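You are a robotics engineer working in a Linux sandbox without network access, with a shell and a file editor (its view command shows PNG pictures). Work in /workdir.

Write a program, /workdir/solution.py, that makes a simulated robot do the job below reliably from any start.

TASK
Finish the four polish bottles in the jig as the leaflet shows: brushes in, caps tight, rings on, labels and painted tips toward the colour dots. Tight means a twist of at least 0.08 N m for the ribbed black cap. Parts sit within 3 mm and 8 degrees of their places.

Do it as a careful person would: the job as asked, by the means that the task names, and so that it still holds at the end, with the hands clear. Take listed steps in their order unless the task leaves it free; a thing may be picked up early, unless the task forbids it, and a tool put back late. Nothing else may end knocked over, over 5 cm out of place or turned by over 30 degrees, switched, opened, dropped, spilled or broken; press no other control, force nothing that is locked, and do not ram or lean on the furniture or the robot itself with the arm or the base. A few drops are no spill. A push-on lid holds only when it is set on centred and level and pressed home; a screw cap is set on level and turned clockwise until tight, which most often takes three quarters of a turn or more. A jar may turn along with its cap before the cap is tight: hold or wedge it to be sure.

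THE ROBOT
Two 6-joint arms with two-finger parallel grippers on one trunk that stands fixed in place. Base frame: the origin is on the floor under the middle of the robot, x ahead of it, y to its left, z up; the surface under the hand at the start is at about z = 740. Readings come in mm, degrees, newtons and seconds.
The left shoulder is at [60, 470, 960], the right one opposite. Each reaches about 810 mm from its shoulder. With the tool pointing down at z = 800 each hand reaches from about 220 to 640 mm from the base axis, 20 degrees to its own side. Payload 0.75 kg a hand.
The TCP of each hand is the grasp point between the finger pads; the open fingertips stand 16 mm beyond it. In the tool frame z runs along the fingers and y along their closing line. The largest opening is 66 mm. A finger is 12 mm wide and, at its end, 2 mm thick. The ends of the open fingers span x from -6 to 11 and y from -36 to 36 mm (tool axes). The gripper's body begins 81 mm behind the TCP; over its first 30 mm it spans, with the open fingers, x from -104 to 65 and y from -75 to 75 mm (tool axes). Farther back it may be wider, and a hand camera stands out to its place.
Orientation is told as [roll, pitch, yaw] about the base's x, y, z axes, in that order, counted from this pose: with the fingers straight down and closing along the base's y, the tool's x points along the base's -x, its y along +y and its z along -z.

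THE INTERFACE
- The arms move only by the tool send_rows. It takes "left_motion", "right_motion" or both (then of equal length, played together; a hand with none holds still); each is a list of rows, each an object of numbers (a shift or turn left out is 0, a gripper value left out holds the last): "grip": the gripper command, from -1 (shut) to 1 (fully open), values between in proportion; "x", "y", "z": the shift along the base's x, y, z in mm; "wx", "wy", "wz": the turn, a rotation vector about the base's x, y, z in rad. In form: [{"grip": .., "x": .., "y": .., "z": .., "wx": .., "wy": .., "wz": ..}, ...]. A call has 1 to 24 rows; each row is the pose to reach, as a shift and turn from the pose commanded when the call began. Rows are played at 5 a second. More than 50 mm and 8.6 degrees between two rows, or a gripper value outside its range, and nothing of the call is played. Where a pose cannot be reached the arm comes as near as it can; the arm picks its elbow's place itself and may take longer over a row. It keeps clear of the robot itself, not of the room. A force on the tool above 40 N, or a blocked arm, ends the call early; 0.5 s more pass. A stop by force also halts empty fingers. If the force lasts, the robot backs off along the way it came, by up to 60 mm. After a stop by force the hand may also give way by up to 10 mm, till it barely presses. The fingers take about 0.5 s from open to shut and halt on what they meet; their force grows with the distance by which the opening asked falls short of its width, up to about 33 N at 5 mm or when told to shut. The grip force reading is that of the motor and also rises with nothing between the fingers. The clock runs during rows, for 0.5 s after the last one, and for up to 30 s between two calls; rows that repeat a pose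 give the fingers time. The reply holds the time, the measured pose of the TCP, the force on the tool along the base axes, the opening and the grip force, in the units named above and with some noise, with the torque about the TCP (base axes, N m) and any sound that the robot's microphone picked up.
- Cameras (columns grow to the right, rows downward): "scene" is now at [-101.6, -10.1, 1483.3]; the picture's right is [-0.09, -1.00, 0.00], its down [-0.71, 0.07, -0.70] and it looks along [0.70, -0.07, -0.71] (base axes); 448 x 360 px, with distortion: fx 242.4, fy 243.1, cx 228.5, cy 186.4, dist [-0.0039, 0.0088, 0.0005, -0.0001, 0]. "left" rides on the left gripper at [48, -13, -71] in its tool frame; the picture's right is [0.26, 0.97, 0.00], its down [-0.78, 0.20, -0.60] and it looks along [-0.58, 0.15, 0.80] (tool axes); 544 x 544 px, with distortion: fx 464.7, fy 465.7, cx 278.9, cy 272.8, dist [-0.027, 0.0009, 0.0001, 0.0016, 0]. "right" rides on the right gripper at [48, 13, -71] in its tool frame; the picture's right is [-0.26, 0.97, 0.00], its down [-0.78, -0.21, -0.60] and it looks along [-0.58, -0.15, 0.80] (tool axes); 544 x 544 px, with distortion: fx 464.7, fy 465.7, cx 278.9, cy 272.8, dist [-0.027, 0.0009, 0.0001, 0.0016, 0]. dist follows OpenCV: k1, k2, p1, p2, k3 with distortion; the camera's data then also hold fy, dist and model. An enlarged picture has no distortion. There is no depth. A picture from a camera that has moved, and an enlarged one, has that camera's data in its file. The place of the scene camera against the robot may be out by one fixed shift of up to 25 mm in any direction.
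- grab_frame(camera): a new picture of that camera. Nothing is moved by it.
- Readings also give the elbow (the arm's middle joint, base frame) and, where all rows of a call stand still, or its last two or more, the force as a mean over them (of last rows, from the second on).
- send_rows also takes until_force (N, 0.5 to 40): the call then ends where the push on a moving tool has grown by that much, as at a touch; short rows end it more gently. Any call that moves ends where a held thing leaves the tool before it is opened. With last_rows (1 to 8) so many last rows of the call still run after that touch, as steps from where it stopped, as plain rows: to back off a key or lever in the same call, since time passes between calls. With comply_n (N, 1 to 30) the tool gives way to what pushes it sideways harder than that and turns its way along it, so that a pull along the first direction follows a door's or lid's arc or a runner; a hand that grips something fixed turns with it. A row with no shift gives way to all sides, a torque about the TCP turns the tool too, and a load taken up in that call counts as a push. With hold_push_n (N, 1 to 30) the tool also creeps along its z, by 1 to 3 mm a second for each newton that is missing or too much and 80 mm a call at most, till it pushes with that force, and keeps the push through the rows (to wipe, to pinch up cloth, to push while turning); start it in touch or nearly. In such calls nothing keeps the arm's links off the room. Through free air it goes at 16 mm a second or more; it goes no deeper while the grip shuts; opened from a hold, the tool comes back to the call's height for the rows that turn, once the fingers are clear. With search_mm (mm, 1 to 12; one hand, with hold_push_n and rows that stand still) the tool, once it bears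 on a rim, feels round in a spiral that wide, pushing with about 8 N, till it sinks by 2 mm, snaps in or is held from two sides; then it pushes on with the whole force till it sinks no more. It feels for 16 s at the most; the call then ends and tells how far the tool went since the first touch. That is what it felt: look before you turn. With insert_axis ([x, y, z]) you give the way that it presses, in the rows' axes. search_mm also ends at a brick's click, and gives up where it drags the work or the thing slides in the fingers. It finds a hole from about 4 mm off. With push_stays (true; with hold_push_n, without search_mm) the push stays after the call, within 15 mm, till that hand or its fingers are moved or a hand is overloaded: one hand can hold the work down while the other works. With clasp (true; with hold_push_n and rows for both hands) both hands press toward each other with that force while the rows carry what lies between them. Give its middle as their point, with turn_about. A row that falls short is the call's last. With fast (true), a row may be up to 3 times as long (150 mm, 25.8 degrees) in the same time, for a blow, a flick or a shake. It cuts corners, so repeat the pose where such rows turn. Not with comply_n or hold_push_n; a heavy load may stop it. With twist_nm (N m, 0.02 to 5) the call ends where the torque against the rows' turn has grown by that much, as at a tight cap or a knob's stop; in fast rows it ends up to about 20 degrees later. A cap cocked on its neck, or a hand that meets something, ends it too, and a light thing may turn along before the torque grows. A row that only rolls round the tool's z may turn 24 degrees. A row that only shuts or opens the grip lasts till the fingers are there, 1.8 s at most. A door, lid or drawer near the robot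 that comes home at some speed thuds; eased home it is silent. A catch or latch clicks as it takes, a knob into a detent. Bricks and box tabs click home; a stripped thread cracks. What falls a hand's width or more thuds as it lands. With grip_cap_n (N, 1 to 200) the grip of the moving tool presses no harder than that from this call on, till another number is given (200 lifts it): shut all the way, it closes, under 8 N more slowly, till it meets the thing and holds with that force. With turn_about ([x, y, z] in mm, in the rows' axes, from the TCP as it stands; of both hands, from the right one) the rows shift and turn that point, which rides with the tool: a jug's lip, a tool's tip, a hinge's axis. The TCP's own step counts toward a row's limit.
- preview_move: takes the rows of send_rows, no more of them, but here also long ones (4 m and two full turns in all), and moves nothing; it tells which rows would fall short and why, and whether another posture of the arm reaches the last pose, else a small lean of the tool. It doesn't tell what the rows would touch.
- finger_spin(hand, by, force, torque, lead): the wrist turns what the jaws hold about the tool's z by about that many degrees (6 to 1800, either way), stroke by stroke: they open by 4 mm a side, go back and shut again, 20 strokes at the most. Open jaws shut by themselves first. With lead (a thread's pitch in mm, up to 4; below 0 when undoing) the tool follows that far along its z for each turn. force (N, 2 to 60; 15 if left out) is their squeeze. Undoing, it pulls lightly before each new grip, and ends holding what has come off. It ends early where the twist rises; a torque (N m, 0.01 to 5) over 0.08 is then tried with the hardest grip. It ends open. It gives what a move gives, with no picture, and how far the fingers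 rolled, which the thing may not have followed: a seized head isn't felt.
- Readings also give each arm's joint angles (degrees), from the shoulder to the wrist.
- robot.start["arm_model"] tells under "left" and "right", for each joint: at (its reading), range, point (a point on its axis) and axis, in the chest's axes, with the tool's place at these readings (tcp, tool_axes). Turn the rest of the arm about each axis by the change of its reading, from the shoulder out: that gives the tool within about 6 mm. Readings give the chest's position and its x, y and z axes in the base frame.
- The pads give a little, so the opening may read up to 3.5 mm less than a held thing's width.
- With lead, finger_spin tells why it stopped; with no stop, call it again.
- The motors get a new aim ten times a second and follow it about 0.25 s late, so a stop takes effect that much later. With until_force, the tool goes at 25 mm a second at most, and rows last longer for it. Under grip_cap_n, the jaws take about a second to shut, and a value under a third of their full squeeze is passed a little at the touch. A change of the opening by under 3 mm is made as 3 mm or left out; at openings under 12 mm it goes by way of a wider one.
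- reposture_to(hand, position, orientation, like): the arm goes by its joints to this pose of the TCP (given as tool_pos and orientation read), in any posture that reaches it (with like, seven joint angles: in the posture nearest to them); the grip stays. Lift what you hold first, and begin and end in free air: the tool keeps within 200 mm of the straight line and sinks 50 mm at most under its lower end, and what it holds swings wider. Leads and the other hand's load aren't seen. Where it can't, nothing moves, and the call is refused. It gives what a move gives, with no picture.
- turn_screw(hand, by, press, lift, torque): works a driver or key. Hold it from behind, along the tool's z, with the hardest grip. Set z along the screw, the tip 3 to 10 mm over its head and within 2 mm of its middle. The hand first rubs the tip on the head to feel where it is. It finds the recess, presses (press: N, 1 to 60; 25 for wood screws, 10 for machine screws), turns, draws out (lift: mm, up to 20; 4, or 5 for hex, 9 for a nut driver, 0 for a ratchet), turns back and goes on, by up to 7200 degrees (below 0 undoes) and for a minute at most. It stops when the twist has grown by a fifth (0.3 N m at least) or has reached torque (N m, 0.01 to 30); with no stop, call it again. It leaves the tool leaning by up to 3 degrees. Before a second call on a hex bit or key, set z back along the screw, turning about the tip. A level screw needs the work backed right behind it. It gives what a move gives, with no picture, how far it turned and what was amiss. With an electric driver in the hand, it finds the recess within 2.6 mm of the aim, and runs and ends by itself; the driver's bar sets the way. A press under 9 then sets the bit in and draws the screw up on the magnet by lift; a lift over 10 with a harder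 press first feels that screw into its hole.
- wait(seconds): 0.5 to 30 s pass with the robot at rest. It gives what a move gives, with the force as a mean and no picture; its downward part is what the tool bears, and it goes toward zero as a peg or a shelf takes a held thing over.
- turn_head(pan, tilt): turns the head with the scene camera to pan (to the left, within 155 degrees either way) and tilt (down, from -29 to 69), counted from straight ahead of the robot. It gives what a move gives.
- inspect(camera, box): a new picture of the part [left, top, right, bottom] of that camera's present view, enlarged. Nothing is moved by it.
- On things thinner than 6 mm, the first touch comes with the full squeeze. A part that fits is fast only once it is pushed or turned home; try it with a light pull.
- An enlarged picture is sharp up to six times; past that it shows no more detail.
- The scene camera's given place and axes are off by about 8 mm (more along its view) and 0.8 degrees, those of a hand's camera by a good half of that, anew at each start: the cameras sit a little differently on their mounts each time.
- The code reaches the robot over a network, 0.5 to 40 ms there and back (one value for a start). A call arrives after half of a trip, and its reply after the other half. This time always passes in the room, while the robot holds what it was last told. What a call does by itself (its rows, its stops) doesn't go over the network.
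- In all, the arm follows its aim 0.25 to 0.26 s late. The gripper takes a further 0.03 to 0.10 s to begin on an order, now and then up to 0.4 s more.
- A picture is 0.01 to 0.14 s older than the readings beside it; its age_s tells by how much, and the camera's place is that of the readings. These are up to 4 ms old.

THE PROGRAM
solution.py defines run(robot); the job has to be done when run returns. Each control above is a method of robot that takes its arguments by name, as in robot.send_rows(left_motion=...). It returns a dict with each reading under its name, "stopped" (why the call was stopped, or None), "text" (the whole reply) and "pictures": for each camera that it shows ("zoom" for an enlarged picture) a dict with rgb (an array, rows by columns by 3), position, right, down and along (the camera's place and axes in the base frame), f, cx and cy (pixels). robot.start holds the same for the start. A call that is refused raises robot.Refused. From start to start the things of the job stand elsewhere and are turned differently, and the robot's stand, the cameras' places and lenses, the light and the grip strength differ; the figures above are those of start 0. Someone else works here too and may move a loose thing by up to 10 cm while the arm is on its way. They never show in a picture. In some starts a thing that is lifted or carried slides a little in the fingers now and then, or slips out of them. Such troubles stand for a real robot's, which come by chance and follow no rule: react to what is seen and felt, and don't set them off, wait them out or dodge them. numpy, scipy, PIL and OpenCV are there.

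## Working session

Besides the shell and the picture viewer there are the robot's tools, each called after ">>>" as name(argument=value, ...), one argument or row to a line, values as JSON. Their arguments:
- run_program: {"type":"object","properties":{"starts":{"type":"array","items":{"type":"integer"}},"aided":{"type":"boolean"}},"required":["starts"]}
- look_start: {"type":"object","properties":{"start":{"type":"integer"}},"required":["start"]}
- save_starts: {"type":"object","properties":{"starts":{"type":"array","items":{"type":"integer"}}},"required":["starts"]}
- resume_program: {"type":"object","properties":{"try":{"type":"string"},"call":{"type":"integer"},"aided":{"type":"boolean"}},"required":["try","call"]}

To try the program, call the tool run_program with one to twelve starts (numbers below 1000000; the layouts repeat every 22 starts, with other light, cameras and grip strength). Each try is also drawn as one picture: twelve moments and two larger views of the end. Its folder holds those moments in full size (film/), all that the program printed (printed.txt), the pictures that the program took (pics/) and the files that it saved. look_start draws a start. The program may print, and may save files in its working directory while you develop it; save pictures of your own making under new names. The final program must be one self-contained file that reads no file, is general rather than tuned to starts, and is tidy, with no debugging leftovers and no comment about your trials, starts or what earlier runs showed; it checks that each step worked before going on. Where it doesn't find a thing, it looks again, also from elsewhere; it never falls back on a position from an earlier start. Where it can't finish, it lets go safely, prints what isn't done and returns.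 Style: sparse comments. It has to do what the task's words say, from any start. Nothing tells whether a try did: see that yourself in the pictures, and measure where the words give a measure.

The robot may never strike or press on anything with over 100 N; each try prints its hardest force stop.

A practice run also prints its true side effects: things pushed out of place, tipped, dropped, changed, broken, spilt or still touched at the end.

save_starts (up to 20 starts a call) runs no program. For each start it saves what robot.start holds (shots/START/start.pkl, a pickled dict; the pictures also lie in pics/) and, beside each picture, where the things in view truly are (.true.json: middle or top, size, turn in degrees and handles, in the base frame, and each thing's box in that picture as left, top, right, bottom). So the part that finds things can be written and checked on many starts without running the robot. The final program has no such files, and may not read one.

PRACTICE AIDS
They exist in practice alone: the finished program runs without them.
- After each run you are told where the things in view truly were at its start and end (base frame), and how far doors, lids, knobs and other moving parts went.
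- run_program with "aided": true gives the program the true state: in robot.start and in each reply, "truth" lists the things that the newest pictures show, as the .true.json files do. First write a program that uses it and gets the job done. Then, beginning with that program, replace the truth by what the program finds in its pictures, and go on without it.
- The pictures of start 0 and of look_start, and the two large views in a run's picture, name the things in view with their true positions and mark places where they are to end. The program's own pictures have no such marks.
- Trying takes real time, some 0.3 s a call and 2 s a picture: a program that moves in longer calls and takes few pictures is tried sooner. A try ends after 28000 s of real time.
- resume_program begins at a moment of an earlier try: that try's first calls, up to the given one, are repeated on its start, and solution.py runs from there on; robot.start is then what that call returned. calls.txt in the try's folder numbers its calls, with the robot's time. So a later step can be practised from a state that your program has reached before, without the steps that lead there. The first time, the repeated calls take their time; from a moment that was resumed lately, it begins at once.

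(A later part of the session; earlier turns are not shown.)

>>> run_program(
  starts=[3,18,16,8,0,13],
  aided=true,
)

```text
start 3: the program ran to its end; ended at 377 s after 222 calls; force stops 0; side effects: none; picture: runs/060_start3/film.png
truly, at the start (base frame, mm): capping jig middle [566.0, 30.0, 752.0], turned -90.0 degrees; square pink bottle middle [526.0, 223.0, 769.0], turned -46.0 degrees; bottle brush middle [477.0, -209.0, 778.0], turned -90.0 degrees; pink swatch ring middle [551.0, 301.0, 753.0], turned -105.0 degrees; square teal bottle middle [476.0, 293.0, 772.0], turned 149.0 degrees; bottle brush middle [543.0, -209.0, 778.0], turned -90.0 degrees; teal swatch ring middle [674.0, 348.0, 753.0], turned -90.0 degrees; square purple bottle middle [630.0, 297.0, 772.0], turned -136.0 degrees; bottle brush middle [609.0, -209.0, 778.0], turned -90.0 degrees; purple swatch ring middle [477.0, 364.0, 753.0], turned -95.0 degrees; square orange bottle middle [648.0, 203.0, 754.0], turned -142.0 degrees; bottle brush middle [675.0, -209.0, 778.0], turned -90.0 degrees; orange swatch ring middle [575.0, 400.0, 747.0], turned -176.0 degrees; ribbed black cap middle [544.0, -291.0, 758.0], turned -129.0 degrees; ribbed black cap middle [398.0, -200.0, 750.0], turned -2.0 degrees; ribbed black cap middle [483.0, -264.0, 758.0], turned 65.0 degrees
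truly, at the end (base frame, mm): capping jig middle [566.0, 31.0, 752.0], turned -88.0 degrees; square pink bottle middle [526.0, 223.0, 769.0], turned -46.0 degrees; pink swatch ring middle [551.0, 301.0, 753.0], turned -105.0 degrees; square teal bottle middle [476.0, 293.0, 772.0], turned 149.0 degrees; teal swatch ring middle [674.0, 348.0, 753.0], turned -90.0 degrees; square purple bottle middle [630.0, 297.0, 772.0], turned -136.0 degrees; purple swatch ring middle [477.0, 364.0, 753.0], turned -95.0 degrees; square orange bottle middle [648.0, 203.0, 754.0], turned -142.0 degrees; bottle brush middle [675.0, -209.0, 778.0], turned -90.0 degrees; orange swatch ring middle [575.0, 400.0, 747.0], turned -176.0 degrees; ribbed black cap middle [544.0, -291.0, 758.0], turned -129.0 degrees; ribbed black cap middle [398.0, -200.0, 750.0], turned -2.0 degrees; ribbed black cap middle [483.0, -264.0, 758.0], turned 65.0 degrees; ribbed black cap middle [675.0, -281.0, 766.0], turned -90.0 degrees; black powder jar middle [446.0, -490.0, 761.0], turned -90.0 degrees; purple powder jar middle [446.0, -555.0, 761.0], turned -90.0 degrees
Not done (None): bottle of the pink place, bottle of the teal place, bottle of the purple place, bottle of the orange place, brush of the pink place, brush of the teal place, brush of the purple place, brush of the orange place, cap of the pink place, cap of the teal place, cap of the purple place, cap of the orange place, ring of the pink place, ring of the teal place, ring of the purple place, ring of the orange place.

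start 18: the program ran to its end; ended at 602 s after 367 calls; force stops 0; side effects: none; picture: runs/060_start18/film.png
truly, at the start (base frame, mm): capping jig middle [593.0, 189.0, 752.0], turned 2.0 degrees; square pink bottle middle [630.0, 441.0, 768.0], turned 135.0 degrees; bottle brush middle [527.0, -159.0, 778.0], turned -90.0 degrees; pink swatch ring middle [551.0, 429.0, 750.0], turned 93.0 degrees; square teal bottle middle [608.0, 334.0, 772.0], turned -121.0 degrees; bottle brush middle [593.0, -159.0, 778.0], turned -90.0 degrees; teal swatch ring middle [659.0, 356.0, 753.0], turned 3.0 degrees; square purple bottle middle [734.0, 281.0, 772.0], turned -21.0 degrees; bottle brush middle [659.0, -159.0, 778.0], turned -90.0 degrees; purple swatch ring middle [530.0, 382.0, 753.0], turned -87.0 degrees; square orange bottle middle [625.0, 277.0, 772.0], turned 97.0 degrees; bottle brush middle [725.0, -159.0, 778.0], turned -90.0 degrees; orange swatch ring middle [530.0, 329.0, 753.0], turned -65.0 degrees; ribbed black cap middle [518.0, -121.0, 757.0], turned 118.0 degrees; ribbed black cap middle [564.0, -251.0, 758.0], turned 156.0 degrees; ribbed black cap middle [465.0, -244.0, 750.0], turned -159.0 degrees
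truly, at the end (base frame, mm): capping jig middle [590.0, 184.0, 752.0], turned 1.0 degrees; square pink bottle middle [630.0, 441.0, 768.0], turned 135.0 degrees; pink swatch ring middle [551.0, 429.0, 750.0], turned 93.0 degrees; square teal bottle middle [608.0, 334.0, 772.0], turned -121.0 degrees; teal swatch ring middle [659.0, 356.0, 753.0], turned 3.0 degrees; square purple bottle middle [734.0, 281.0, 772.0], turned -21.0 degrees; purple swatch ring middle [530.0, 382.0, 753.0], turned -87.0 degrees; square orange bottle middle [633.0, 278.0, 772.0], turned 99.0 degrees; orange swatch ring middle [530.0, 329.0, 753.0], turned -65.0 degrees; ribbed black cap middle [518.0, -121.0, 757.0], turned 119.0 degrees; ribbed black cap middle [562.0, -249.0, 758.0], turned 118.0 degrees; ribbed black cap middle [465.0, -244.0, 750.0], turned -159.0 degrees; ribbed black cap middle [552.0, -192.0, 758.0], turned 68.0 degrees; black powder jar middle [496.0, -440.0, 761.0], turned -90.0 degrees; purple powder jar middle [496.0, -505.0, 761.0], turned -90.0 degrees; yellow powder jar middle [561.0, -440.0, 761.0], turned -90.0 degrees
Not done (None): bottle of the pink place, bottle of the teal place, bottle of the purple place, bottle of the orange place, brush of the pink place, brush of the teal place, brush of the purple place, brush of the orange place, cap of the pink place, cap of the teal place, cap of the purple place, cap of the orange place, ring of the pink place, ring of the teal place, ring of the purple place, ring of the orange place.

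start 16: the program ran to its end; ended at 354 s after 207 calls; force stops 0; side effects: none; picture: runs/060_start16/film.png
truly, at the start (base frame, mm): capping jig middle [547.0, -53.0, 752.0], turned -168.0 degrees; square pink bottle middle [606.0, 262.0, 772.0], turned -65.0 degrees; pink swatch ring middle [542.0, 348.0, 753.0], turned -90.0 degrees; square teal bottle middle [496.0, 250.0, 772.0], turned -130.0 degrees; teal swatch ring middle [723.0, 341.0, 748.0], turned 55.0 degrees; square purple bottle middle [675.0, 272.0, 772.0], turned -90.0 degrees; bottle brush middle [609.0, -209.0, 778.0], turned -90.0 degrees; purple swatch ring middle [476.0, 348.0, 753.0], turned -90.0 degrees; square orange bottle middle [543.0, 272.0, 772.0], turned -90.0 degrees; bottle brush middle [675.0, -209.0, 778.0], turned -90.0 degrees; orange swatch ring middle [628.0, 363.0, 753.0], turned -39.0 degrees; ribbed black cap middle [418.0, -286.0, 750.0], turned 171.0 degrees; ribbed black cap middle [523.0, -376.0, 750.0], turned 90.0 degrees; ribbed black cap middle [469.0, -368.0, 750.0], turned 73.0 degrees; ribbed black cap middle [675.0, -281.0, 766.0], turned -90.0 degrees; brush board middle [576.0, -245.0, 765.0], turned -90.0 degrees
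truly, at the end (base frame, mm): capping jig middle [538.0, -39.0, 752.0], turned -160.0 degrees; square pink bottle middle [606.0, 262.0, 772.0], turned -65.0 degrees; bottle brush middle [477.0, -209.0, 778.0], turned -90.0 degrees; pink swatch ring middle [542.0, 348.0, 753.0], turned -90.0 degrees; square teal bottle middle [496.0, 250.0, 772.0], turned -130.0 degrees; bottle brush middle [543.0, -209.0, 778.0], turned -90.0 degrees; teal swatch ring middle [723.0, 341.0, 748.0], turned 55.0 degrees; square purple bottle middle [675.0, 272.0, 772.0], turned -90.0 degrees; bottle brush middle [609.0, -209.0, 778.0], turned -90.0 degrees; purple swatch ring middle [476.0, 348.0, 753.0], turned -90.0 degrees; square orange bottle middle [543.0, 272.0, 772.0], turned -90.0 degrees; bottle brush middle [675.0, -209.0, 778.0], turned -90.0 degrees; orange swatch ring middle [628.0, 363.0, 753.0], turned -39.0 degrees; ribbed black cap middle [418.0, -286.0, 750.0], turned 171.0 degrees; ribbed black cap middle [523.0, -376.0, 750.0], turned 90.0 degrees; ribbed black cap middle [469.0, -368.0, 750.0], turned 73.0 degrees
Not done (None): bottle of the pink place, bottle of the teal place, bottle of the purple place, bottle of the orange place, brush of the pink place, brush of the teal place, brush of the purple place, brush of the orange place, cap of the pink place, cap of the teal place, cap of the purple place, cap of the orange place, ring of the pink place, ring of the teal place, ring of the purple place, ring of the orange place.

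start 8: the program ran to its end; ended at 322 s after 198 calls; force stops 0; side effects: none; picture: runs/060_start8/film.png
truly, at the start (base frame, mm): capping jig middle [553.0, 94.0, 752.0], turned -6.0 degrees; square pink bottle middle [606.0, 269.0, 772.0], turned -88.0 degrees; pink swatch ring middle [536.0, 343.0, 753.0], turned -88.0 degrees; square teal bottle middle [474.0, 265.0, 772.0], turned -88.0 degrees; bottle brush middle [543.0, -209.0, 778.0], turned -90.0 degrees; teal swatch ring middle [649.0, 369.0, 753.0], turned 86.0 degrees; square purple bottle middle [713.0, 203.0, 754.0], turned 27.0 degrees; bottle brush middle [609.0, -209.0, 778.0], turned -90.0 degrees; purple swatch ring middle [470.0, 341.0, 753.0], turned -88.0 degrees; square orange bottle middle [527.0, 252.0, 772.0], turned 153.0 degrees; bottle brush middle [675.0, -209.0, 778.0], turned -90.0 degrees; orange swatch ring middle [603.0, 314.0, 753.0], turned -78.0 degrees; ribbed black cap middle [546.0, -245.0, 758.0], turned 117.0 degrees; ribbed black cap middle [419.0, -273.0, 750.0], turned -175.0 degrees; ribbed black cap middle [543.0, -305.0, 758.0], turned 148.0 degrees; ribbed black cap middle [461.0, -360.0, 750.0], turned 52.0 degrees
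truly, at the end (base frame, mm): capping jig middle [554.0, 86.0, 752.0], turned -13.0 degrees; square pink bottle middle [606.0, 269.0, 772.0], turned -88.0 degrees; pink swatch ring middle [536.0, 343.0, 753.0], turned -88.0 degrees; square teal bottle middle [474.0, 265.0, 772.0], turned -88.0 degrees; teal swatch ring middle [649.0, 369.0, 753.0], turned 86.0 degrees; square purple bottle middle [713.0, 203.0, 754.0], turned 27.0 degrees; purple swatch ring middle [470.0, 341.0, 753.0], turned -88.0 degrees; square orange bottle middle [527.0, 252.0, 772.0], turned 153.0 degrees; orange swatch ring middle [603.0, 314.0, 753.0], turned -78.0 degrees; ribbed black cap middle [546.0, -245.0, 758.0], turned 117.0 degrees; ribbed black cap middle [419.0, -273.0, 750.0], turned -175.0 degrees; ribbed black cap middle [543.0, -305.0, 758.0], turned 148.0 degrees; ribbed black cap middle [461.0, -360.0, 750.0], turned 52.0 degrees; black powder jar middle [446.0, -490.0, 761.0], turned -90.0 degrees; purple powder jar middle [446.0, -555.0, 761.0], turned -90.0 degrees; yellow powder jar middle [511.0, -490.0, 761.0], turned -90.0 degrees
Not done (None): bottle of the pink place, bottle of the teal place, bottle of the purple place, bottle of the orange place, brush of the pink place, brush of the teal place, brush of the purple place, brush of the orange place, cap of the pink place, cap of the teal place, cap of the purple place, cap of the orange place, ring of the pink place, ring of the teal place, ring of the purple place, ring of the orange place.

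start 0: the program ran to its end; ended at 301 s after 181 calls; force stops 0; side effects: none; picture: runs/060_start0/film.png
truly, at the start (base frame, mm): capping jig middle [527.0, 71.0, 752.0], turned -37.0 degrees; square pink bottle middle [625.0, 238.0, 772.0], turned 152.0 degrees; pink swatch ring middle [542.0, 348.0, 753.0], turned -90.0 degrees; square teal bottle middle [477.0, 272.0, 772.0], turned -90.0 degrees; teal swatch ring middle [713.0, 373.0, 753.0], turned -60.0 degrees; square purple bottle middle [702.0, 277.0, 772.0], turned 101.0 degrees; purple swatch ring middle [476.0, 348.0, 753.0], turned -90.0 degrees; square orange bottle middle [623.0, 296.0, 772.0], turned 150.0 degrees; bottle brush middle [675.0, -209.0, 778.0], turned -90.0 degrees; orange swatch ring middle [538.0, 293.0, 753.0], turned -14.0 degrees; ribbed black cap middle [396.0, -312.0, 750.0], turned -11.0 degrees; ribbed black cap middle [530.0, -243.0, 758.0], turned 138.0 degrees; ribbed black cap middle [432.0, -275.0, 755.0], turned 119.0 degrees; ribbed black cap middle [446.0, -241.0, 758.0], turned -25.0 degrees; bottle board middle [576.0, 310.0, 744.0], turned -90.0 degrees; brush board middle [576.0, -245.0, 765.0], turned -90.0 degrees
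truly, at the end (base frame, mm): capping jig middle [530.0, 66.0, 752.0], turned -40.0 degrees; square pink bottle middle [625.0, 238.0, 772.0], turned 152.0 degrees; pink swatch ring middle [542.0, 348.0, 753.0], turned -90.0 degrees; square teal bottle middle [477.0, 272.0, 772.0], turned -90.0 degrees; teal swatch ring middle [713.0, 373.0, 753.0], turned -60.0 degrees; square purple bottle middle [702.0, 277.0, 772.0], turned 101.0 degrees; purple swatch ring middle [476.0, 348.0, 753.0], turned -90.0 degrees; square orange bottle middle [623.0, 296.0, 772.0], turned 150.0 degrees; orange swatch ring middle [538.0, 293.0, 753.0], turned -14.0 degrees; ribbed black cap middle [396.0, -312.0, 750.0], turned -11.0 degrees; ribbed black cap middle [530.0, -243.0, 758.0], turned 138.0 degrees; ribbed black cap middle [432.0, -275.0, 755.0], turned 119.0 degrees; ribbed black cap middle [446.0, -241.0, 758.0], turned -25.0 degrees; black powder jar middle [446.0, -490.0, 761.0], turned -90.0 degrees; purple powder jar middle [446.0, -555.0, 761.0], turned -90.0 degrees; yellow powder jar middle [511.0, -490.0, 761.0], turned -90.0 degrees
Not done (None): bottle of the pink place, bottle of the teal place, bottle of the purple place, bottle of the orange place, brush of the pink place, brush of the teal place, brush of the purple place, brush of the orange place, cap of the pink place, cap of the teal place, cap of the purple place, cap of the orange place, ring of the pink place, ring of the teal place, ring of the purple place, ring of the orange place.

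start 13: the program ran to its end; ended at 476 s after 282 calls; force stops 0; side effects: none; picture: runs/060_start13/film.png
truly, at the start (base frame, mm): capping jig middle [524.0, 127.0, 752.0], turned -9.0 degrees; square pink bottle middle [584.0, 202.0, 754.0], turned 125.0 degrees; pink swatch ring middle [542.0, 348.0, 753.0], turned -90.0 degrees; square teal bottle middle [538.0, 288.0, 772.0], turned 167.0 degrees; bottle brush middle [543.0, -209.0, 778.0], turned -90.0 degrees; teal swatch ring middle [717.0, 377.0, 751.0], turned 170.0 degrees; square purple bottle middle [682.0, 202.0, 754.0], turned -84.0 degrees; bottle brush middle [609.0, -209.0, 778.0], turned -90.0 degrees; purple swatch ring middle [645.0, 363.0, 753.0], turned -40.0 degrees; square orange bottle middle [499.0, 219.0, 768.0], turned 140.0 degrees; bottle brush middle [675.0, -209.0, 778.0], turned -90.0 degrees; orange swatch ring middle [569.0, 396.0, 750.0], turned -89.0 degrees; ribbed black cap middle [477.0, -79.0, 750.0], turned 69.0 degrees; ribbed black cap middle [523.0, -243.0, 758.0], turned 173.0 degrees; ribbed black cap middle [509.0, -295.0, 758.0], turned 45.0 degrees; ribbed black cap middle [675.0, -281.0, 766.0], turned -90.0 degrees
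truly, at the end (base frame, mm): capping jig middle [532.0, 127.0, 752.0], turned -6.0 degrees; square pink bottle middle [584.0, 202.0, 754.0], turned 125.0 degrees; pink swatch ring middle [542.0, 348.0, 753.0], turned -90.0 degrees; square teal bottle middle [538.0, 288.0, 772.0], turned 167.0 degrees; teal swatch ring middle [717.0, 377.0, 751.0], turned 170.0 degrees; square purple bottle middle [682.0, 202.0, 754.0], turned -84.0 degrees; purple swatch ring middle [645.0, 363.0, 753.0], turned -40.0 degrees; square orange bottle middle [499.0, 219.0, 768.0], turned 141.0 degrees; orange swatch ring middle [569.0, 396.0, 750.0], turned -89.0 degrees; ribbed black cap middle [477.0, -79.0, 750.0], turned 69.0 degrees; ribbed black cap middle [523.0, -243.0, 758.0], turned 173.0 degrees; ribbed black cap middle [509.0, -295.0, 758.0], turned 45.0 degrees; ribbed black cap middle [675.0, -281.0, 766.0], turned -90.0 degrees; black powder jar middle [446.0, -490.0, 761.0], turned -90.0 degrees; purple powder jar middle [446.0, -555.0, 761.0], turned -90.0 degrees; yellow powder jar middle [511.0, -490.0, 761.0], turned -90.0 degrees
Not done (None): bottle of the pink place, bottle of the teal place, bottle of the purple place, bottle of the orange place, brush of the pink place, brush of the teal place, brush of the purple place, brush of the orange place, cap of the pink place, cap of the teal place, cap of the purple place, cap of the orange place, ring of the pink place, ring of the teal place, ring of the purple place, ring of the orange place.
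```

```bash
cd /workdir && for s in 3 18 16 8 0 13; do echo == $s; sed -n '/BEFORE/,$p' runs/060_start$s/log.txt | grep "PUSH\|expect\|find_jig\|TROUB\|stopped\|FAILED" | cut -c1-150; done; sed -n '/BEFORE/,$p' runs/060_start3/log.txt | head -48 | cut -c1-170
```

```text
== 3
[91 169s v32] find_jig (337.4,-4.0,765.0) yaw -80 tilt 0.0 remote 8 [([344.0, -3.0, 752.0], -80.0, 0)]
[94 169s v35] PUSH left 4 shift [-15.75  67.58  -3.76] cost 3.6 tilt 12 from (337.4,-4.0,765.0) yaw -80 tilt 0.0 astray 450 home [559.37  28.83 -90.08
[113 204s v36]   expect (399.9,24.0,765.0) yaw -84 tilt 0.0
[116 208s v38] find_jig (404.7,26.7,765.0) yaw -86 tilt 0.0 remote 73 [([412.0, 27.0, 752.0], -86.0, 0)]
[116 208s v38] PUSH left 2 shift [ 15.33  60.07 -28.64] cost 0.5 tilt 24 from (404.7,26.7,765.0) yaw -86 tilt 0.0 astray 310 home [559.37  28.83 -90.0
[133 238s v39]   expect (465.1,15.9,765.0) yaw -115 tilt 0.0
[136 241s v41] find_jig (470.4,17.9,765.0) yaw -112 tilt 0.0 remote 146 [([477.0, 19.0, 752.0], -111.0, 0)]
[136 241s v41] PUSH right 6 shift [-3.16 27.95 12.89] cost 0.0 tilt 36 from (470.4,17.9,765.0) yaw -112 tilt 0.0 astray 193 home [559.37  28.83 -90.08
[153 270s v42]   expect (497.1,10.5,765.0) yaw -99 tilt 0.0
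[156 274s v44] find_jig (498.6,10.0,765.0) yaw -100 tilt 0.0 remote 167 [([506.0, 11.0, 752.0], -100.0, 0)]
[156 274s v44] PUSH right 6 shift [-19.76  43.7   18.66] cost 0.0 tilt 36 from (498.6,10.0,765.0) yaw -100 tilt 0.0 astray 132 home [559.37  28.83 -90
[177 306s v45]   expect (544.6,21.6,765.0) yaw -81 tilt 0.0
[181 313s v47] find_jig (550.9,9.7,765.0) yaw -80 tilt 0.0 remote 233 [([558.0, 10.0, 752.0], -80.0, 0)]
[181 313s v47] PUSH right 11 shift [-18.43  -4.14  -4.66] cost 0.1 tilt 12 from (550.9,9.7,765.0) yaw -80 tilt 0.0 astray 54 home [559.37  28.83 -90.0
[198 342s v48]   expect (542.6,26.5,765.0) yaw -84 tilt 0.0
[201 346s v50] find_jig (543.4,29.1,765.0) yaw -83 tilt 0.0 remote 244 [([550.0, 30.0, 752.0], -82.0, 0)]
[201 346s v50] PUSH left 2 shift [ 0.98 15.62 -7.16] cost 0.0 tilt 36 from (543.4,29.1,765.0) yaw -83 tilt 0.0 astray 41 home [559.37  28.83 -90.08]
[218 373s v51]   expect (558.6,31.3,765.0) yaw -90 tilt 0.0
[221 377s v53] find_jig (558.6,30.5,765.0) yaw -89 tilt 0.0 remote 271 [([566.0, 31.0, 752.0], -88.0, 0)]
== 18
[138 234s v45] find_jig (313.6,-5.1,765.0) yaw 81 tilt 0.0 remote 10 [([308.0, -5.0, 752.0], 82.0, 0)]
[141 234s v48] PUSH left 7 shift [-15.33 -60.07 -28.64] cost 6.5 tilt 12 from (313.6,-5.1,765.0) yaw 81 tilt 0.0 astray 739 home [598.37 189.82   2.33
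[163 273s v49]   expect (371.1,-28.1,765.0) yaw 53 tilt 0.0
[166 277s v51] find_jig (380.4,-32.4,765.0) yaw 58 tilt 0.0 remote 28 [([374.0, -32.0, 752.0], 58.0, 0)]
[166 277s v51] PUSH right 10 shift [ 74.88   7.45 -18.63] cost 0.1 tilt 12 from (380.4,-32.4,765.0) yaw 58 tilt 0.0 astray 650 home [598.37 189.82   2
[183 307s v52]   expect (414.5,34.5,765.0) yaw 39 tilt 0.0
[186 311s v54] find_jig (413.2,41.4,765.0) yaw 47 tilt 0.0 remote 87 [([407.0, 42.0, 752.0], 47.0, 0)]
[186 311s v54] PUSH right 10 shift [ 74.88   7.45 -18.63] cost 0.0 tilt 12 from (413.2,41.4,765.0) yaw 47 tilt 0.0 astray 497 home [598.37 189.82   2.
[204 343s v55]   expect (459.4,100.6,765.0) yaw 28 tilt 0.0
[207 347s v57] find_jig (459.3,104.0,765.0) yaw 35 tilt 0.0 remote 174 [([453.0, 104.0, 752.0], 35.0, 0)]
[207 347s v57] PUSH right 10 shift [ 52.22   7.79 -13.04] cost 0.0 tilt 24 from (459.3,104.0,765.0) yaw 35 tilt 0.0 astray 345 home [598.37 189.82   2
[224 376s v58]   expect (497.0,140.4,765.0) yaw 22 tilt 0.0
[227 380s v60] find_jig (494.3,145.7,765.0) yaw 27 tilt 0.0 remote 247 [([488.0, 146.0, 752.0], 27.0, 0)]
[227 380s v60] PUSH left 10 shift [ 52.22   7.79 -13.04] cost 0.0 tilt 24 from (494.3,145.7,765.0) yaw 27 tilt 0.0 astray 240 home [598.37 189.82   2.
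[245 409s v61]   expect (536.6,177.0,765.0) yaw 14 tilt 0.0
[248 412s v63] find_jig (537.7,179.0,765.0) yaw 19 tilt 0.0 remote 330 [([531.0, 179.0, 752.0], 19.0, 0)]
[248 412s v63] PUSH left 9 shift [ 1.58 -7.8  -7.02] cost 1.1 tilt 24 from (537.7,179.0,765.0) yaw 19 tilt 0.0 astray 135 home [598.37 189.82   2.33]
[256 432s v64]   expect (537.4,178.1,765.0) yaw 19 tilt 0.0
[259 437s v66] find_jig (537.7,179.0,765.0) yaw 19 tilt 0.0 remote 330 [([531.0, 179.0, 752.0], 19.0, 0)]
[259 437s v66] PUSH left 5 shift [ -6.13 -24.02   1.34] cost 0.0 tilt 24 from (537.7,179.0,765.0) yaw 19 tilt 0.0 astray 135 home [598.37 189.82   2.3
[277 465s v67]   expect (540.2,154.1,765.0) yaw 20 tilt 0.0
[280 468s v69] find_jig (543.8,154.6,765.0) yaw 21 tilt 0.0 remote 330 [([537.0, 155.0, 752.0], 21.0, 0)]
[280 468s v69] PUSH left 10 shift [33.38  6.37 -8.38] cost 0.0 tilt 24 from (543.8,154.6,765.0) yaw 21 tilt 0.0 astray 144 home [598.37 189.82   2.33]
[297 497s v70]   expect (572.3,173.1,765.0) yaw 12 tilt 0.0
[300 500s v72] find_jig (569.5,172.3,765.0) yaw 16 tilt 0.0 remote 379 [([563.0, 173.0, 752.0], 16.0, 0)]
[300 500s v72] PUSH left 0 shift [  5.82  14.98 -12.46] cost 0.0 tilt 24 from (569.5,172.3,765.0) yaw 16 tilt 0.0 astray 82 home [598.37 189.82   2.33
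[319 530s v73]   expect (570.1,188.8,765.0) yaw 4 tilt 0.0
[322 534s v75] find_jig (566.0,191.6,765.0) yaw 8 tilt 0.0 remote 380 [([559.0, 192.0, 752.0], 8.0, 0)]
[322 534s v75] PUSH left 10 shift [33.38  6.37 -8.38] cost 0.0 tilt 24 from (566.0,191.6,765.0) yaw 8 tilt 0.0 astray 68 home [598.37 189.82   2.33]
[343 566s v76]   expect (598.3,203.1,765.0) yaw -0 tilt 0.0
[346 569s v78] find_jig (597.4,210.4,765.0) yaw 1 tilt 0.0 remote 435 [([591.0, 211.0, 752.0], 1.0, 0)]
[346 569s v78] PUSH left 5 shift [  0. -25.  -0.] cost 0.0 tilt 24 from (597.4,210.4,765.0) yaw 1 tilt 0.0 astray 41 home [598.37 189.82   2.33]
[363 597s v79]   expect (598.2,184.8,765.0) yaw 1 tilt 0.0
[366 602s v81] find_jig (596.9,183.7,765.0) yaw 1 tilt 0.0 remote 425 [([590.0, 184.0, 752.0], 1.0, 0)]
== 16
[121 217s v38] find_jig (348.9,-17.1,765.0) yaw -119 tilt 0.0 remote 6 [([344.0, -17.0, 752.0], -119.0, 0)]
[124 217s v41] PUSH left 4 shift [-21.13  96.84  -5.38] cost 0.5 tilt 24 from (348.9,-17.1,765.0) yaw -119 tilt 0.0 astray 439 home [ 549.89  -52.59 -
[141 250s v42]   expect (443.9,-44.3,765.0) yaw -124 tilt 0.0
[144 253s v44] find_jig (429.4,-63.7,765.0) yaw -130 tilt 0.0 remote 121 [([424.0, -63.0, 752.0], -130.0, 0)]
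[144 253s v44] PUSH left 2 shift [  7.59  42.96 -20.05] cost 0.5 tilt 24 from (429.4,-63.7,765.0) yaw -130 tilt 0.0 astray 273 home [ 549.89  -52.59 -
[162 284s v45]   expect (457.9,-96.4,765.0) yaw -150 tilt 0.0
[165 289s v47] find_jig (461.0,-98.0,765.0) yaw -148 tilt 0.0 remote 165 [([456.0, -98.0, 752.0], -148.0, 0)]
[165 289s v47] PUSH right 11 shift [-74.88  -7.45 -18.63] cost 0.0 tilt 12 from (461.0,-98.0,765.0) yaw -148 tilt 0.0 astray 210 home [ 549.89  -52.59
[183 320s v48]   expect (519.6,-51.8,765.0) yaw -166 tilt 0.0
[186 324s v50] find_jig (520.2,-47.1,765.0) yaw -160 tilt 0.0 remote 266 [([515.0, -47.0, 752.0], -160.0, 0)]
[186 324s v50] PUSH right 11 shift [-25.   0.   0.] cost 0.0 tilt 12 from (520.2,-47.1,765.0) yaw -160 tilt 0.0 astray 66 home [ 549.89  -52.59 -167.3
[203 351s v51]   expect (543.1,-38.3,765.0) yaw -160 tilt 0.0
[206 354s v53] find_jig (543.4,-38.9,765.0) yaw -160 tilt 0.0 remote 302 [([538.0, -39.0, 752.0], -160.0, 0)]
== 8
[92 158s v32] find_jig (332.3,10.2,765.0) yaw -69 tilt 0.0 remote 8 [([334.0, 8.0, 752.0], -69.0, 0)]
[97 158s v37] PUSH right 6 shift [-15.33  60.07  28.64] cost 0.5 tilt 24 from (332.3,10.2,765.0) yaw -69 tilt 0.0 astray 515 home [550.82  95.78  -5.9
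[114 191s v38]   expect (383.5,45.7,765.0) yaw -41 tilt 0.0
[117 194s v40] find_jig (389.0,46.0,765.0) yaw -43 tilt 0.0 remote 50 [([390.0, 44.0, 752.0], -43.0, 0)]
[117 194s v40] PUSH right 4 shift [15.75 67.58  3.76] cost 0.5 tilt 24 from (389.0,46.0,765.0) yaw -43 tilt 0.0 astray 360 home [550.82  95.78  -5.96]
[134 223s v41]   expect (446.5,84.9,765.0) yaw -39 tilt 0.0
[137 227s v43] find_jig (438.5,92.4,765.0) yaw -40 tilt 0.0 remote 142 [([439.0, 90.0, 752.0], -40.0, 0)]
[137 227s v43] PUSH right 6 shift [-7.59 42.96 20.05] cost 0.0 tilt 36 from (438.5,92.4,765.0) yaw -40 tilt 0.0 astray 251 home [550.82  95.78  -5.96]
[154 255s v44]   expect (459.6,130.0,765.0) yaw -19 tilt 0.0
[157 260s v46] find_jig (463.4,133.3,765.0) yaw -21 tilt 0.0 remote 188 [([464.0, 131.0, 752.0], -21.0, 0)]
[157 260s v46] PUSH left 10 shift [45.  0.  0.] cost 0.0 tilt 12 from (463.4,133.3,765.0) yaw -21 tilt 0.0 astray 197 home [550.82  95.78  -5.96]
[174 288s v47]   expect (505.7,117.2,765.0) yaw -21 tilt 0.0
[177 291s v49] find_jig (506.7,115.7,765.0) yaw -21 tilt 0.0 remote 250 [([508.0, 114.0, 752.0], -21.0, 0)]
[177 291s v49] PUSH left 10 shift [52.22 -7.79 13.04] cost 0.0 tilt 12 from (506.7,115.7,765.0) yaw -21 tilt 0.0 astray 108 home [550.82  95.78  -5.96
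[194 319s v50]   expect (552.9,90.3,765.0) yaw -8 tilt 0.0
[197 322s v52] find_jig (553.8,88.0,765.0) yaw -13 tilt 0.0 remote 328 [([554.0, 86.0, 752.0], -13.0, 0)]
== 0
[92 156s v34] find_jig (329.6,27.5,765.0) yaw -72 tilt 0.0 remote 8 [([327.0, 28.0, 752.0], -72.0, 0)]
[95 156s v37] PUSH right 6 shift [-15.33  60.07  28.64] cost 0.5 tilt 24 from (329.6,27.5,765.0) yaw -72 tilt 0.0 astray 427 home [530.68  70.04 -37.1
[113 190s v38]   expect (381.8,59.9,765.0) yaw -44 tilt 0.0
[116 193s v40] find_jig (386.9,60.0,765.0) yaw -46 tilt 0.0 remote 69 [([384.0, 60.0, 752.0], -46.0, 0)]
[116 193s v40] PUSH left 4 shift [21.13 96.84  5.38] cost 0.0 tilt 36 from (386.9,60.0,765.0) yaw -46 tilt 0.0 astray 290 home [530.68  70.04 -37.15]
[133 224s v41] stopped: stopped in row 4 (left hand): the arm was blocked (hand on something outside); the commanded pose is now the measured one
[135 228s v41]   expect (472.0,111.9,765.0) yaw -41 tilt 0.0
[138 233s v43] find_jig (440.0,110.6,765.0) yaw -41 tilt 0.0 remote 151 [([437.0, 111.0, 752.0], -41.0, 0)]
[138 233s v43] PUSH left 10 shift [100.   0.   0.] cost 0.1 tilt 12 from (440.0,110.6,765.0) yaw -41 tilt 0.0 astray 199 home [530.68  70.04 -37.15]
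[155 261s v44]   expect (515.1,44.2,765.0) yaw -41 tilt 0.0
[158 264s v46] find_jig (516.9,47.1,765.0) yaw -40 tilt 0.0 remote 234 [([514.0, 47.0, 752.0], -41.0, 0)]
[158 264s v46] PUSH right 4 shift [ 0. 25.  0.] cost 0.0 tilt 36 from (516.9,47.1,765.0) yaw -40 tilt 0.0 astray 55 home [530.68  70.04 -37.15]
[176 293s v47]   expect (532.8,65.9,765.0) yaw -41 tilt 0.0
[180 301s v49] find_jig (533.3,66.1,765.0) yaw -40 tilt 0.0 remote 259 [([530.0, 66.0, 752.0], -40.0, 0)]
== 13
[127 228s v38] find_jig (348.0,-23.5,765.0) yaw 65 tilt 0.0 remote 5 [([345.0, -24.0, 752.0], 65.0, 0)]
[130 228s v41] PUSH right 10 shift [70.  0.  0.] cost 0.0 tilt 24 from (348.0,-23.5,765.0) yaw 65 tilt 0.0 astray 527 home [526.18 127.52  -8.32]
[147 260s v42]   expect (377.6,39.9,765.0) yaw 65 tilt 0.0
[150 263s v44] find_jig (374.1,42.1,765.0) yaw 65 tilt 0.0 remote 63 [([372.0, 42.0, 752.0], 65.0, 0)]
[150 263s v44] PUSH left 7 shift [  0.25 -58.88 -29.52] cost 0.5 tilt 12 from (374.1,42.1,765.0) yaw 65 tilt 0.0 astray 427 home [526.18 127.52  -8.32
[171 297s v45]   expect (428.4,17.9,765.0) yaw 36 tilt 0.0
[174 300s v47] find_jig (432.5,11.8,765.0) yaw 41 tilt 0.0 remote 109 [([430.0, 12.0, 752.0], 41.0, 0)]
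[174 300s v47] PUSH right 10 shift [ 52.22   7.79 -13.04] cost 0.0 tilt 12 from (432.5,11.8,765.0) yaw 41 tilt 0.0 astray 340 home [526.18 127.52  -8.
[191 330s v48]   expect (466.9,52.1,765.0) yaw 28 tilt 0.0
[194 334s v50] find_jig (463.5,57.4,765.0) yaw 32 tilt 0.0 remote 174 [([461.0, 57.0, 752.0], 32.0, 0)]
[194 334s v50] PUSH left 9 shift [ 1.58 -7.8  -7.02] cost 0.3 tilt 24 from (463.5,57.4,765.0) yaw 32 tilt 0.0 astray 231 home [526.18 127.52  -8.32]
[211 360s v51]   expect (469.0,51.5,765.0) yaw 25 tilt 0.0
[214 365s v53] find_jig (469.8,46.2,765.0) yaw 26 tilt 0.0 remote 187 [([467.0, 46.0, 752.0], 26.0, 0)]
[214 365s v53] PUSH left 10 shift [ 74.88   7.45 -18.63] cost 0.0 tilt 12 from (469.8,46.2,765.0) yaw 26 tilt 0.0 astray 229 home [526.18 127.52  -8.3
[231 395s v54]   expect (533.1,86.9,765.0) yaw 8 tilt 0.0
[234 399s v56] find_jig (537.0,89.4,765.0) yaw 15 tilt 0.0 remote 306 [([535.0, 89.0, 752.0], 15.0, 0)]
[234 399s v56] PUSH left 9 shift [-0.12 -3.92 -3.36] cost 0.1 tilt 36 from (537.0,89.4,765.0) yaw 15 tilt 0.0 astray 111 home [526.18 127.52  -8.32]
[251 426s v57]   expect (537.8,85.8,765.0) yaw 11 tilt 0.0
[254 430s v59] find_jig (538.8,83.5,765.0) yaw 12 tilt 0.0 remote 308 [([536.0, 83.0, 752.0], 12.0, 0)]
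[254 430s v59] PUSH right 2 shift [ -3.37  41.31 -20.66] cost 0.0 tilt 36 from (538.8,83.5,765.0) yaw 12 tilt 0.0 astray 115 home [526.18 127.52  -8.3
[278 471s v60]   expect (526.5,123.2,765.0) yaw -8 tilt 0.0
[281 476s v62] find_jig (534.6,127.4,765.0) yaw -5 tilt 0.0 remote 309 [([532.0, 127.0, 752.0], -6.0, 0)]
[89 169s v30] BEFORE ([344.0, -3.0, 752.0], -80.0, 0) [(-105.0, 0), (-90.0, 0), (-95.0, 0), (-176.0, 24)] [-46.0, 149.0, -136.0, -142.0]
[91 169s v32] find_jig (337.4,-4.0,765.0) yaw -80 tilt 0.0 remote 8 [([344.0, -3.0, 752.0], -80.0, 0)]
[94 169s v35] find_boards (574.6,312.3,748.0) yaw 0 tilt 0.0 | (572.1,-244.4,748.0) yaw -0 tilt 0.0 racked 4
[94 169s v35] PUSH left 4 shift [-15.75  67.58  -3.76] cost 3.6 tilt 12 from (337.4,-4.0,765.0) yaw -80 tilt 0.0 astray 450 home [559.37  28.83 -90.08]
[97 183s v36]    hover sight left 0.92 n108 change [-1.2  1.   0.  -0.   0.1 -0.2] sd [0.1 0.1 0.2 0.2 0.1 0.1]
[98 184s v36]     line miss [-1.   0.6 -1.1 -0.  -0.1  0.1] F [0.1, -1.1, 3.4]
[100 188s v36]     line miss [-0.5  0.5  0.6  0.   0.1  0. ] F [-4.4, 10.7, 1.7]
[101 189s v36]     nudge [9.4 2.3 0.4 0.  0.1 0. ] windup [-1. -0. -0.] z 750.2 F [-5.0, 10.3, 1.9]
[102 190s v36]     nudge [ 7.4  3.5 -0.2  0.1  0.1 -0.5] windup [ 6.  3. -0.] z 750.2 F [-5.0, 6.1, 3.6]
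[103 191s v36]     nudge [15.1  7.2 -0.2  0.1  0.  -0.4] windup [21. 10. -0.] z 750.2 F [-9.3, 6.7, 7.3]
[104 193s v36]     nudge [22.9 10.4 -0.1 -0.1 -0.6  0.5] windup [24. 16. -1.] z 750.4 F [-4.8, -4.2, 0.5]
[105 194s v36]     nudge [11.6 10.5 -0.3  0.7 -0.4  0.2] windup [28. 23. -2.] z 750.4 F [-4.7, -11.3, 4.2]
[106 195s v36]     nudge [12.4 10.6 -0.3  0.6 -0.2 -0.1] windup [41. 32. -2.] z 750.6 F [-7.2, -14.3, 4.3]
[107 196s v36]     nudge [20.3 13.3 -0.4  0.7 -0.1  0.8] windup [18. 18. -4.] z 751.8 F [-7.6, 0.5, 5.3]
[108 198s v36]     nudge [-12.9 -10.5  -1.2   0.    0.2  -1.4] windup [ 5.  7. -5.] z 751.8 F [-7.8, 8.1, 7.4]
[109 198s v36]     nudge [-4.8 -6.7 -1.1 -0.3  0.2 -1.6] windup [ 1.  1. -5.] z 750.7 F [-7.4, 10.1, 8.3]
[110 199s v36]     nudge [-4.5 -6.1 -0.5 -0.6  0.  -1.1] windup [-3. -1. -2.] z 747.3 F [-7.7, 11.1, 6.2]
[111 200s v36]     nudge [-3.7 -2.7  1.6 -0.4 -0.1 -0.6] windup [-6. -1.  1.] z 745.3 F [2.0, -2.1, 1.1]
[112 202s v36]     line miss [-0.1 -0.9  2.1 -0.4 -0.1 -0.3] F [5.3, -11.3, -3.6]
[113 204s v36]     line miss [ 1.3 -0.1  0.8  0.1 -0.4  0.4] F [0.0, -1.1, -5.3]
[113 204s v36]   expect (399.9,24.0,765.0) yaw -84 tilt 0.0
[113 204s v36] == push [] real 120
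[116 208s v38] find_jig (404.7,26.7,765.0) yaw -86 tilt 0.0 remote 73 [([412.0, 27.0, 752.0], -86.0, 0)]
[116 208s v38] PUSH left 2 shift [ 15.33  60.07 -28.64] cost 0.5 tilt 24 from (404.7,26.7,765.0) yaw -86 tilt 0.0 astray 310 home [559.37  28.83 -90.08]
[119 218s v39]    hover sight left 0.91 n156 change [-0.6  0.3 -0.  -0.  -0.1 -0.1] sd [0.1 0.  0.1 0.1 0.1 0.1]
[120 220s v39]     line miss [ 0.3 -1.3 -0.1 -0.1  0.1  0.1] F [1.4, -0.3, 3.1]
[122 224s v39]     line miss [ 0.1  0.9 -1.1  0.1 -0.1  0.1] F [-3.4, 5.1, 3.4]
[123 225s v39]     nudge [10.1  1.6 -0.6  0.  -0.1  0. ] windup [-0.  0. -1.] z 750.3 F [-4.1, 7.0, 3.5]
[124 226s v39]     nudge [12.6  2.6 -0.2  0.1 -0.1 -2.2] windup [11.  7.  1.] z 748.1 F [-8.4, 5.3, 4.8]
[125 227s v39]     nudge [23.7  9.   1.2  0.1 -0.2 -2.7] windup [17. 11.  1.] z 747.8 F [-13.3, 6.3, 5.1]
[126 228s v39]     nudge [19.1  5.7  1.4  0.2 -0.6 -2.8] windup [13.  8.  2.] z 747.9 F [-11.0, 5.5, 3.6]
[127 229s v39]     nudge [ 9.3 -1.8  1.3  0.1 -0.4 -3.4] windup [14.  7.  3.] z 747.9 F [-11.3, 6.7, 5.3]
[128 231s v39]     nudge [13.6 -1.5  1.3 -0.2 -0.4 -3.6] windup [13.  6.  3.] z 747.6 F [-9.5, 7.6, 2.9]
[129 232s v39]     nudge [12.8 -1.2  1.5  0.  -0.6 -3.5] windup [10.  5.  3.] z 748.5 F [-11.0, 7.2, 3.0]
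[130 233s v39]     nudge [10.3 -2.8  0.9  0.2 -0.5 -3.6] windup [10.  4.  3.] z 748.2 F [-12.9, 9.3, 4.4]
[131 234s v39]     nudge [13.3 -2.5  1.1  0.2 -0.6 -3.4] windup [11.  4.  3.] z 748.6 F [-12.5, 8.5, 3.5]
[132 235s v39]     line miss [-0.7 -0.2 -0.3 -0.1  0.1 -0.2] F [7.2, -6.2, -4.0]
[133 238s v39]     line miss [ 2.2  0.6  0.2  0.1 -0.4  0.4] F [-0.9, 0.5, -4.6]
[133 238s v39]   expect (465.1,15.9,765.0) yaw -115 tilt 0.0
[133 238s v39] == push [] real 143
[136 241s v41] find_jig (470.4,17.9,765.0) yaw -112 tilt 0.0 remote 146 [([477.0, 19.0, 752.0], -111.0, 0)]
[136 241s v41] PUSH right 6 shift [-3.16 27.95 12.89] cost 0.0 tilt 36 from (470.4,17.9,765.0) yaw -112 tilt 0.0 astray 193 home [559.37  28.83 -90.08]
[139 252s v42]    hover sight right 0.96 n85 change [-0.3 -0.5 -0.2  0.1 -0.   0.2] sd [0.2 0.1 0.3 0.2 0.2 0.1]
[140 253s v42]     line miss [ 0.2 -0.7  0.4 -0.1 -0.1  0. ] F [0.4, 0.8, 3.1]
[142 257s v42]     line miss [ 0.5 -1.7 -2.4 -0.1  0.  -0.1] F [-4.3, -10.1, 2.9]
[143 258s v42]     nudge [ 9.8 -5.4 -1.4 -0.1  0.  -0.1] windup [ 3. -4. -3.] z 751.3 F [-3.5, -8.8, 3.7]
[144 259s v42]     nudge [ 7.3 -5.6 -0.8 -0.2  0.1  1. ] windup [  7. -10.  -1.] z 747.9 F [-1.1, 1.7, 0.5]
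[145 260s v42]     nudge [ 8.8 -8.4  1.2 -0.2 -0.2  1. ] windup [ 17. -14.   9.] z 739.8 F [0.3, 12.2, -3.5]
```

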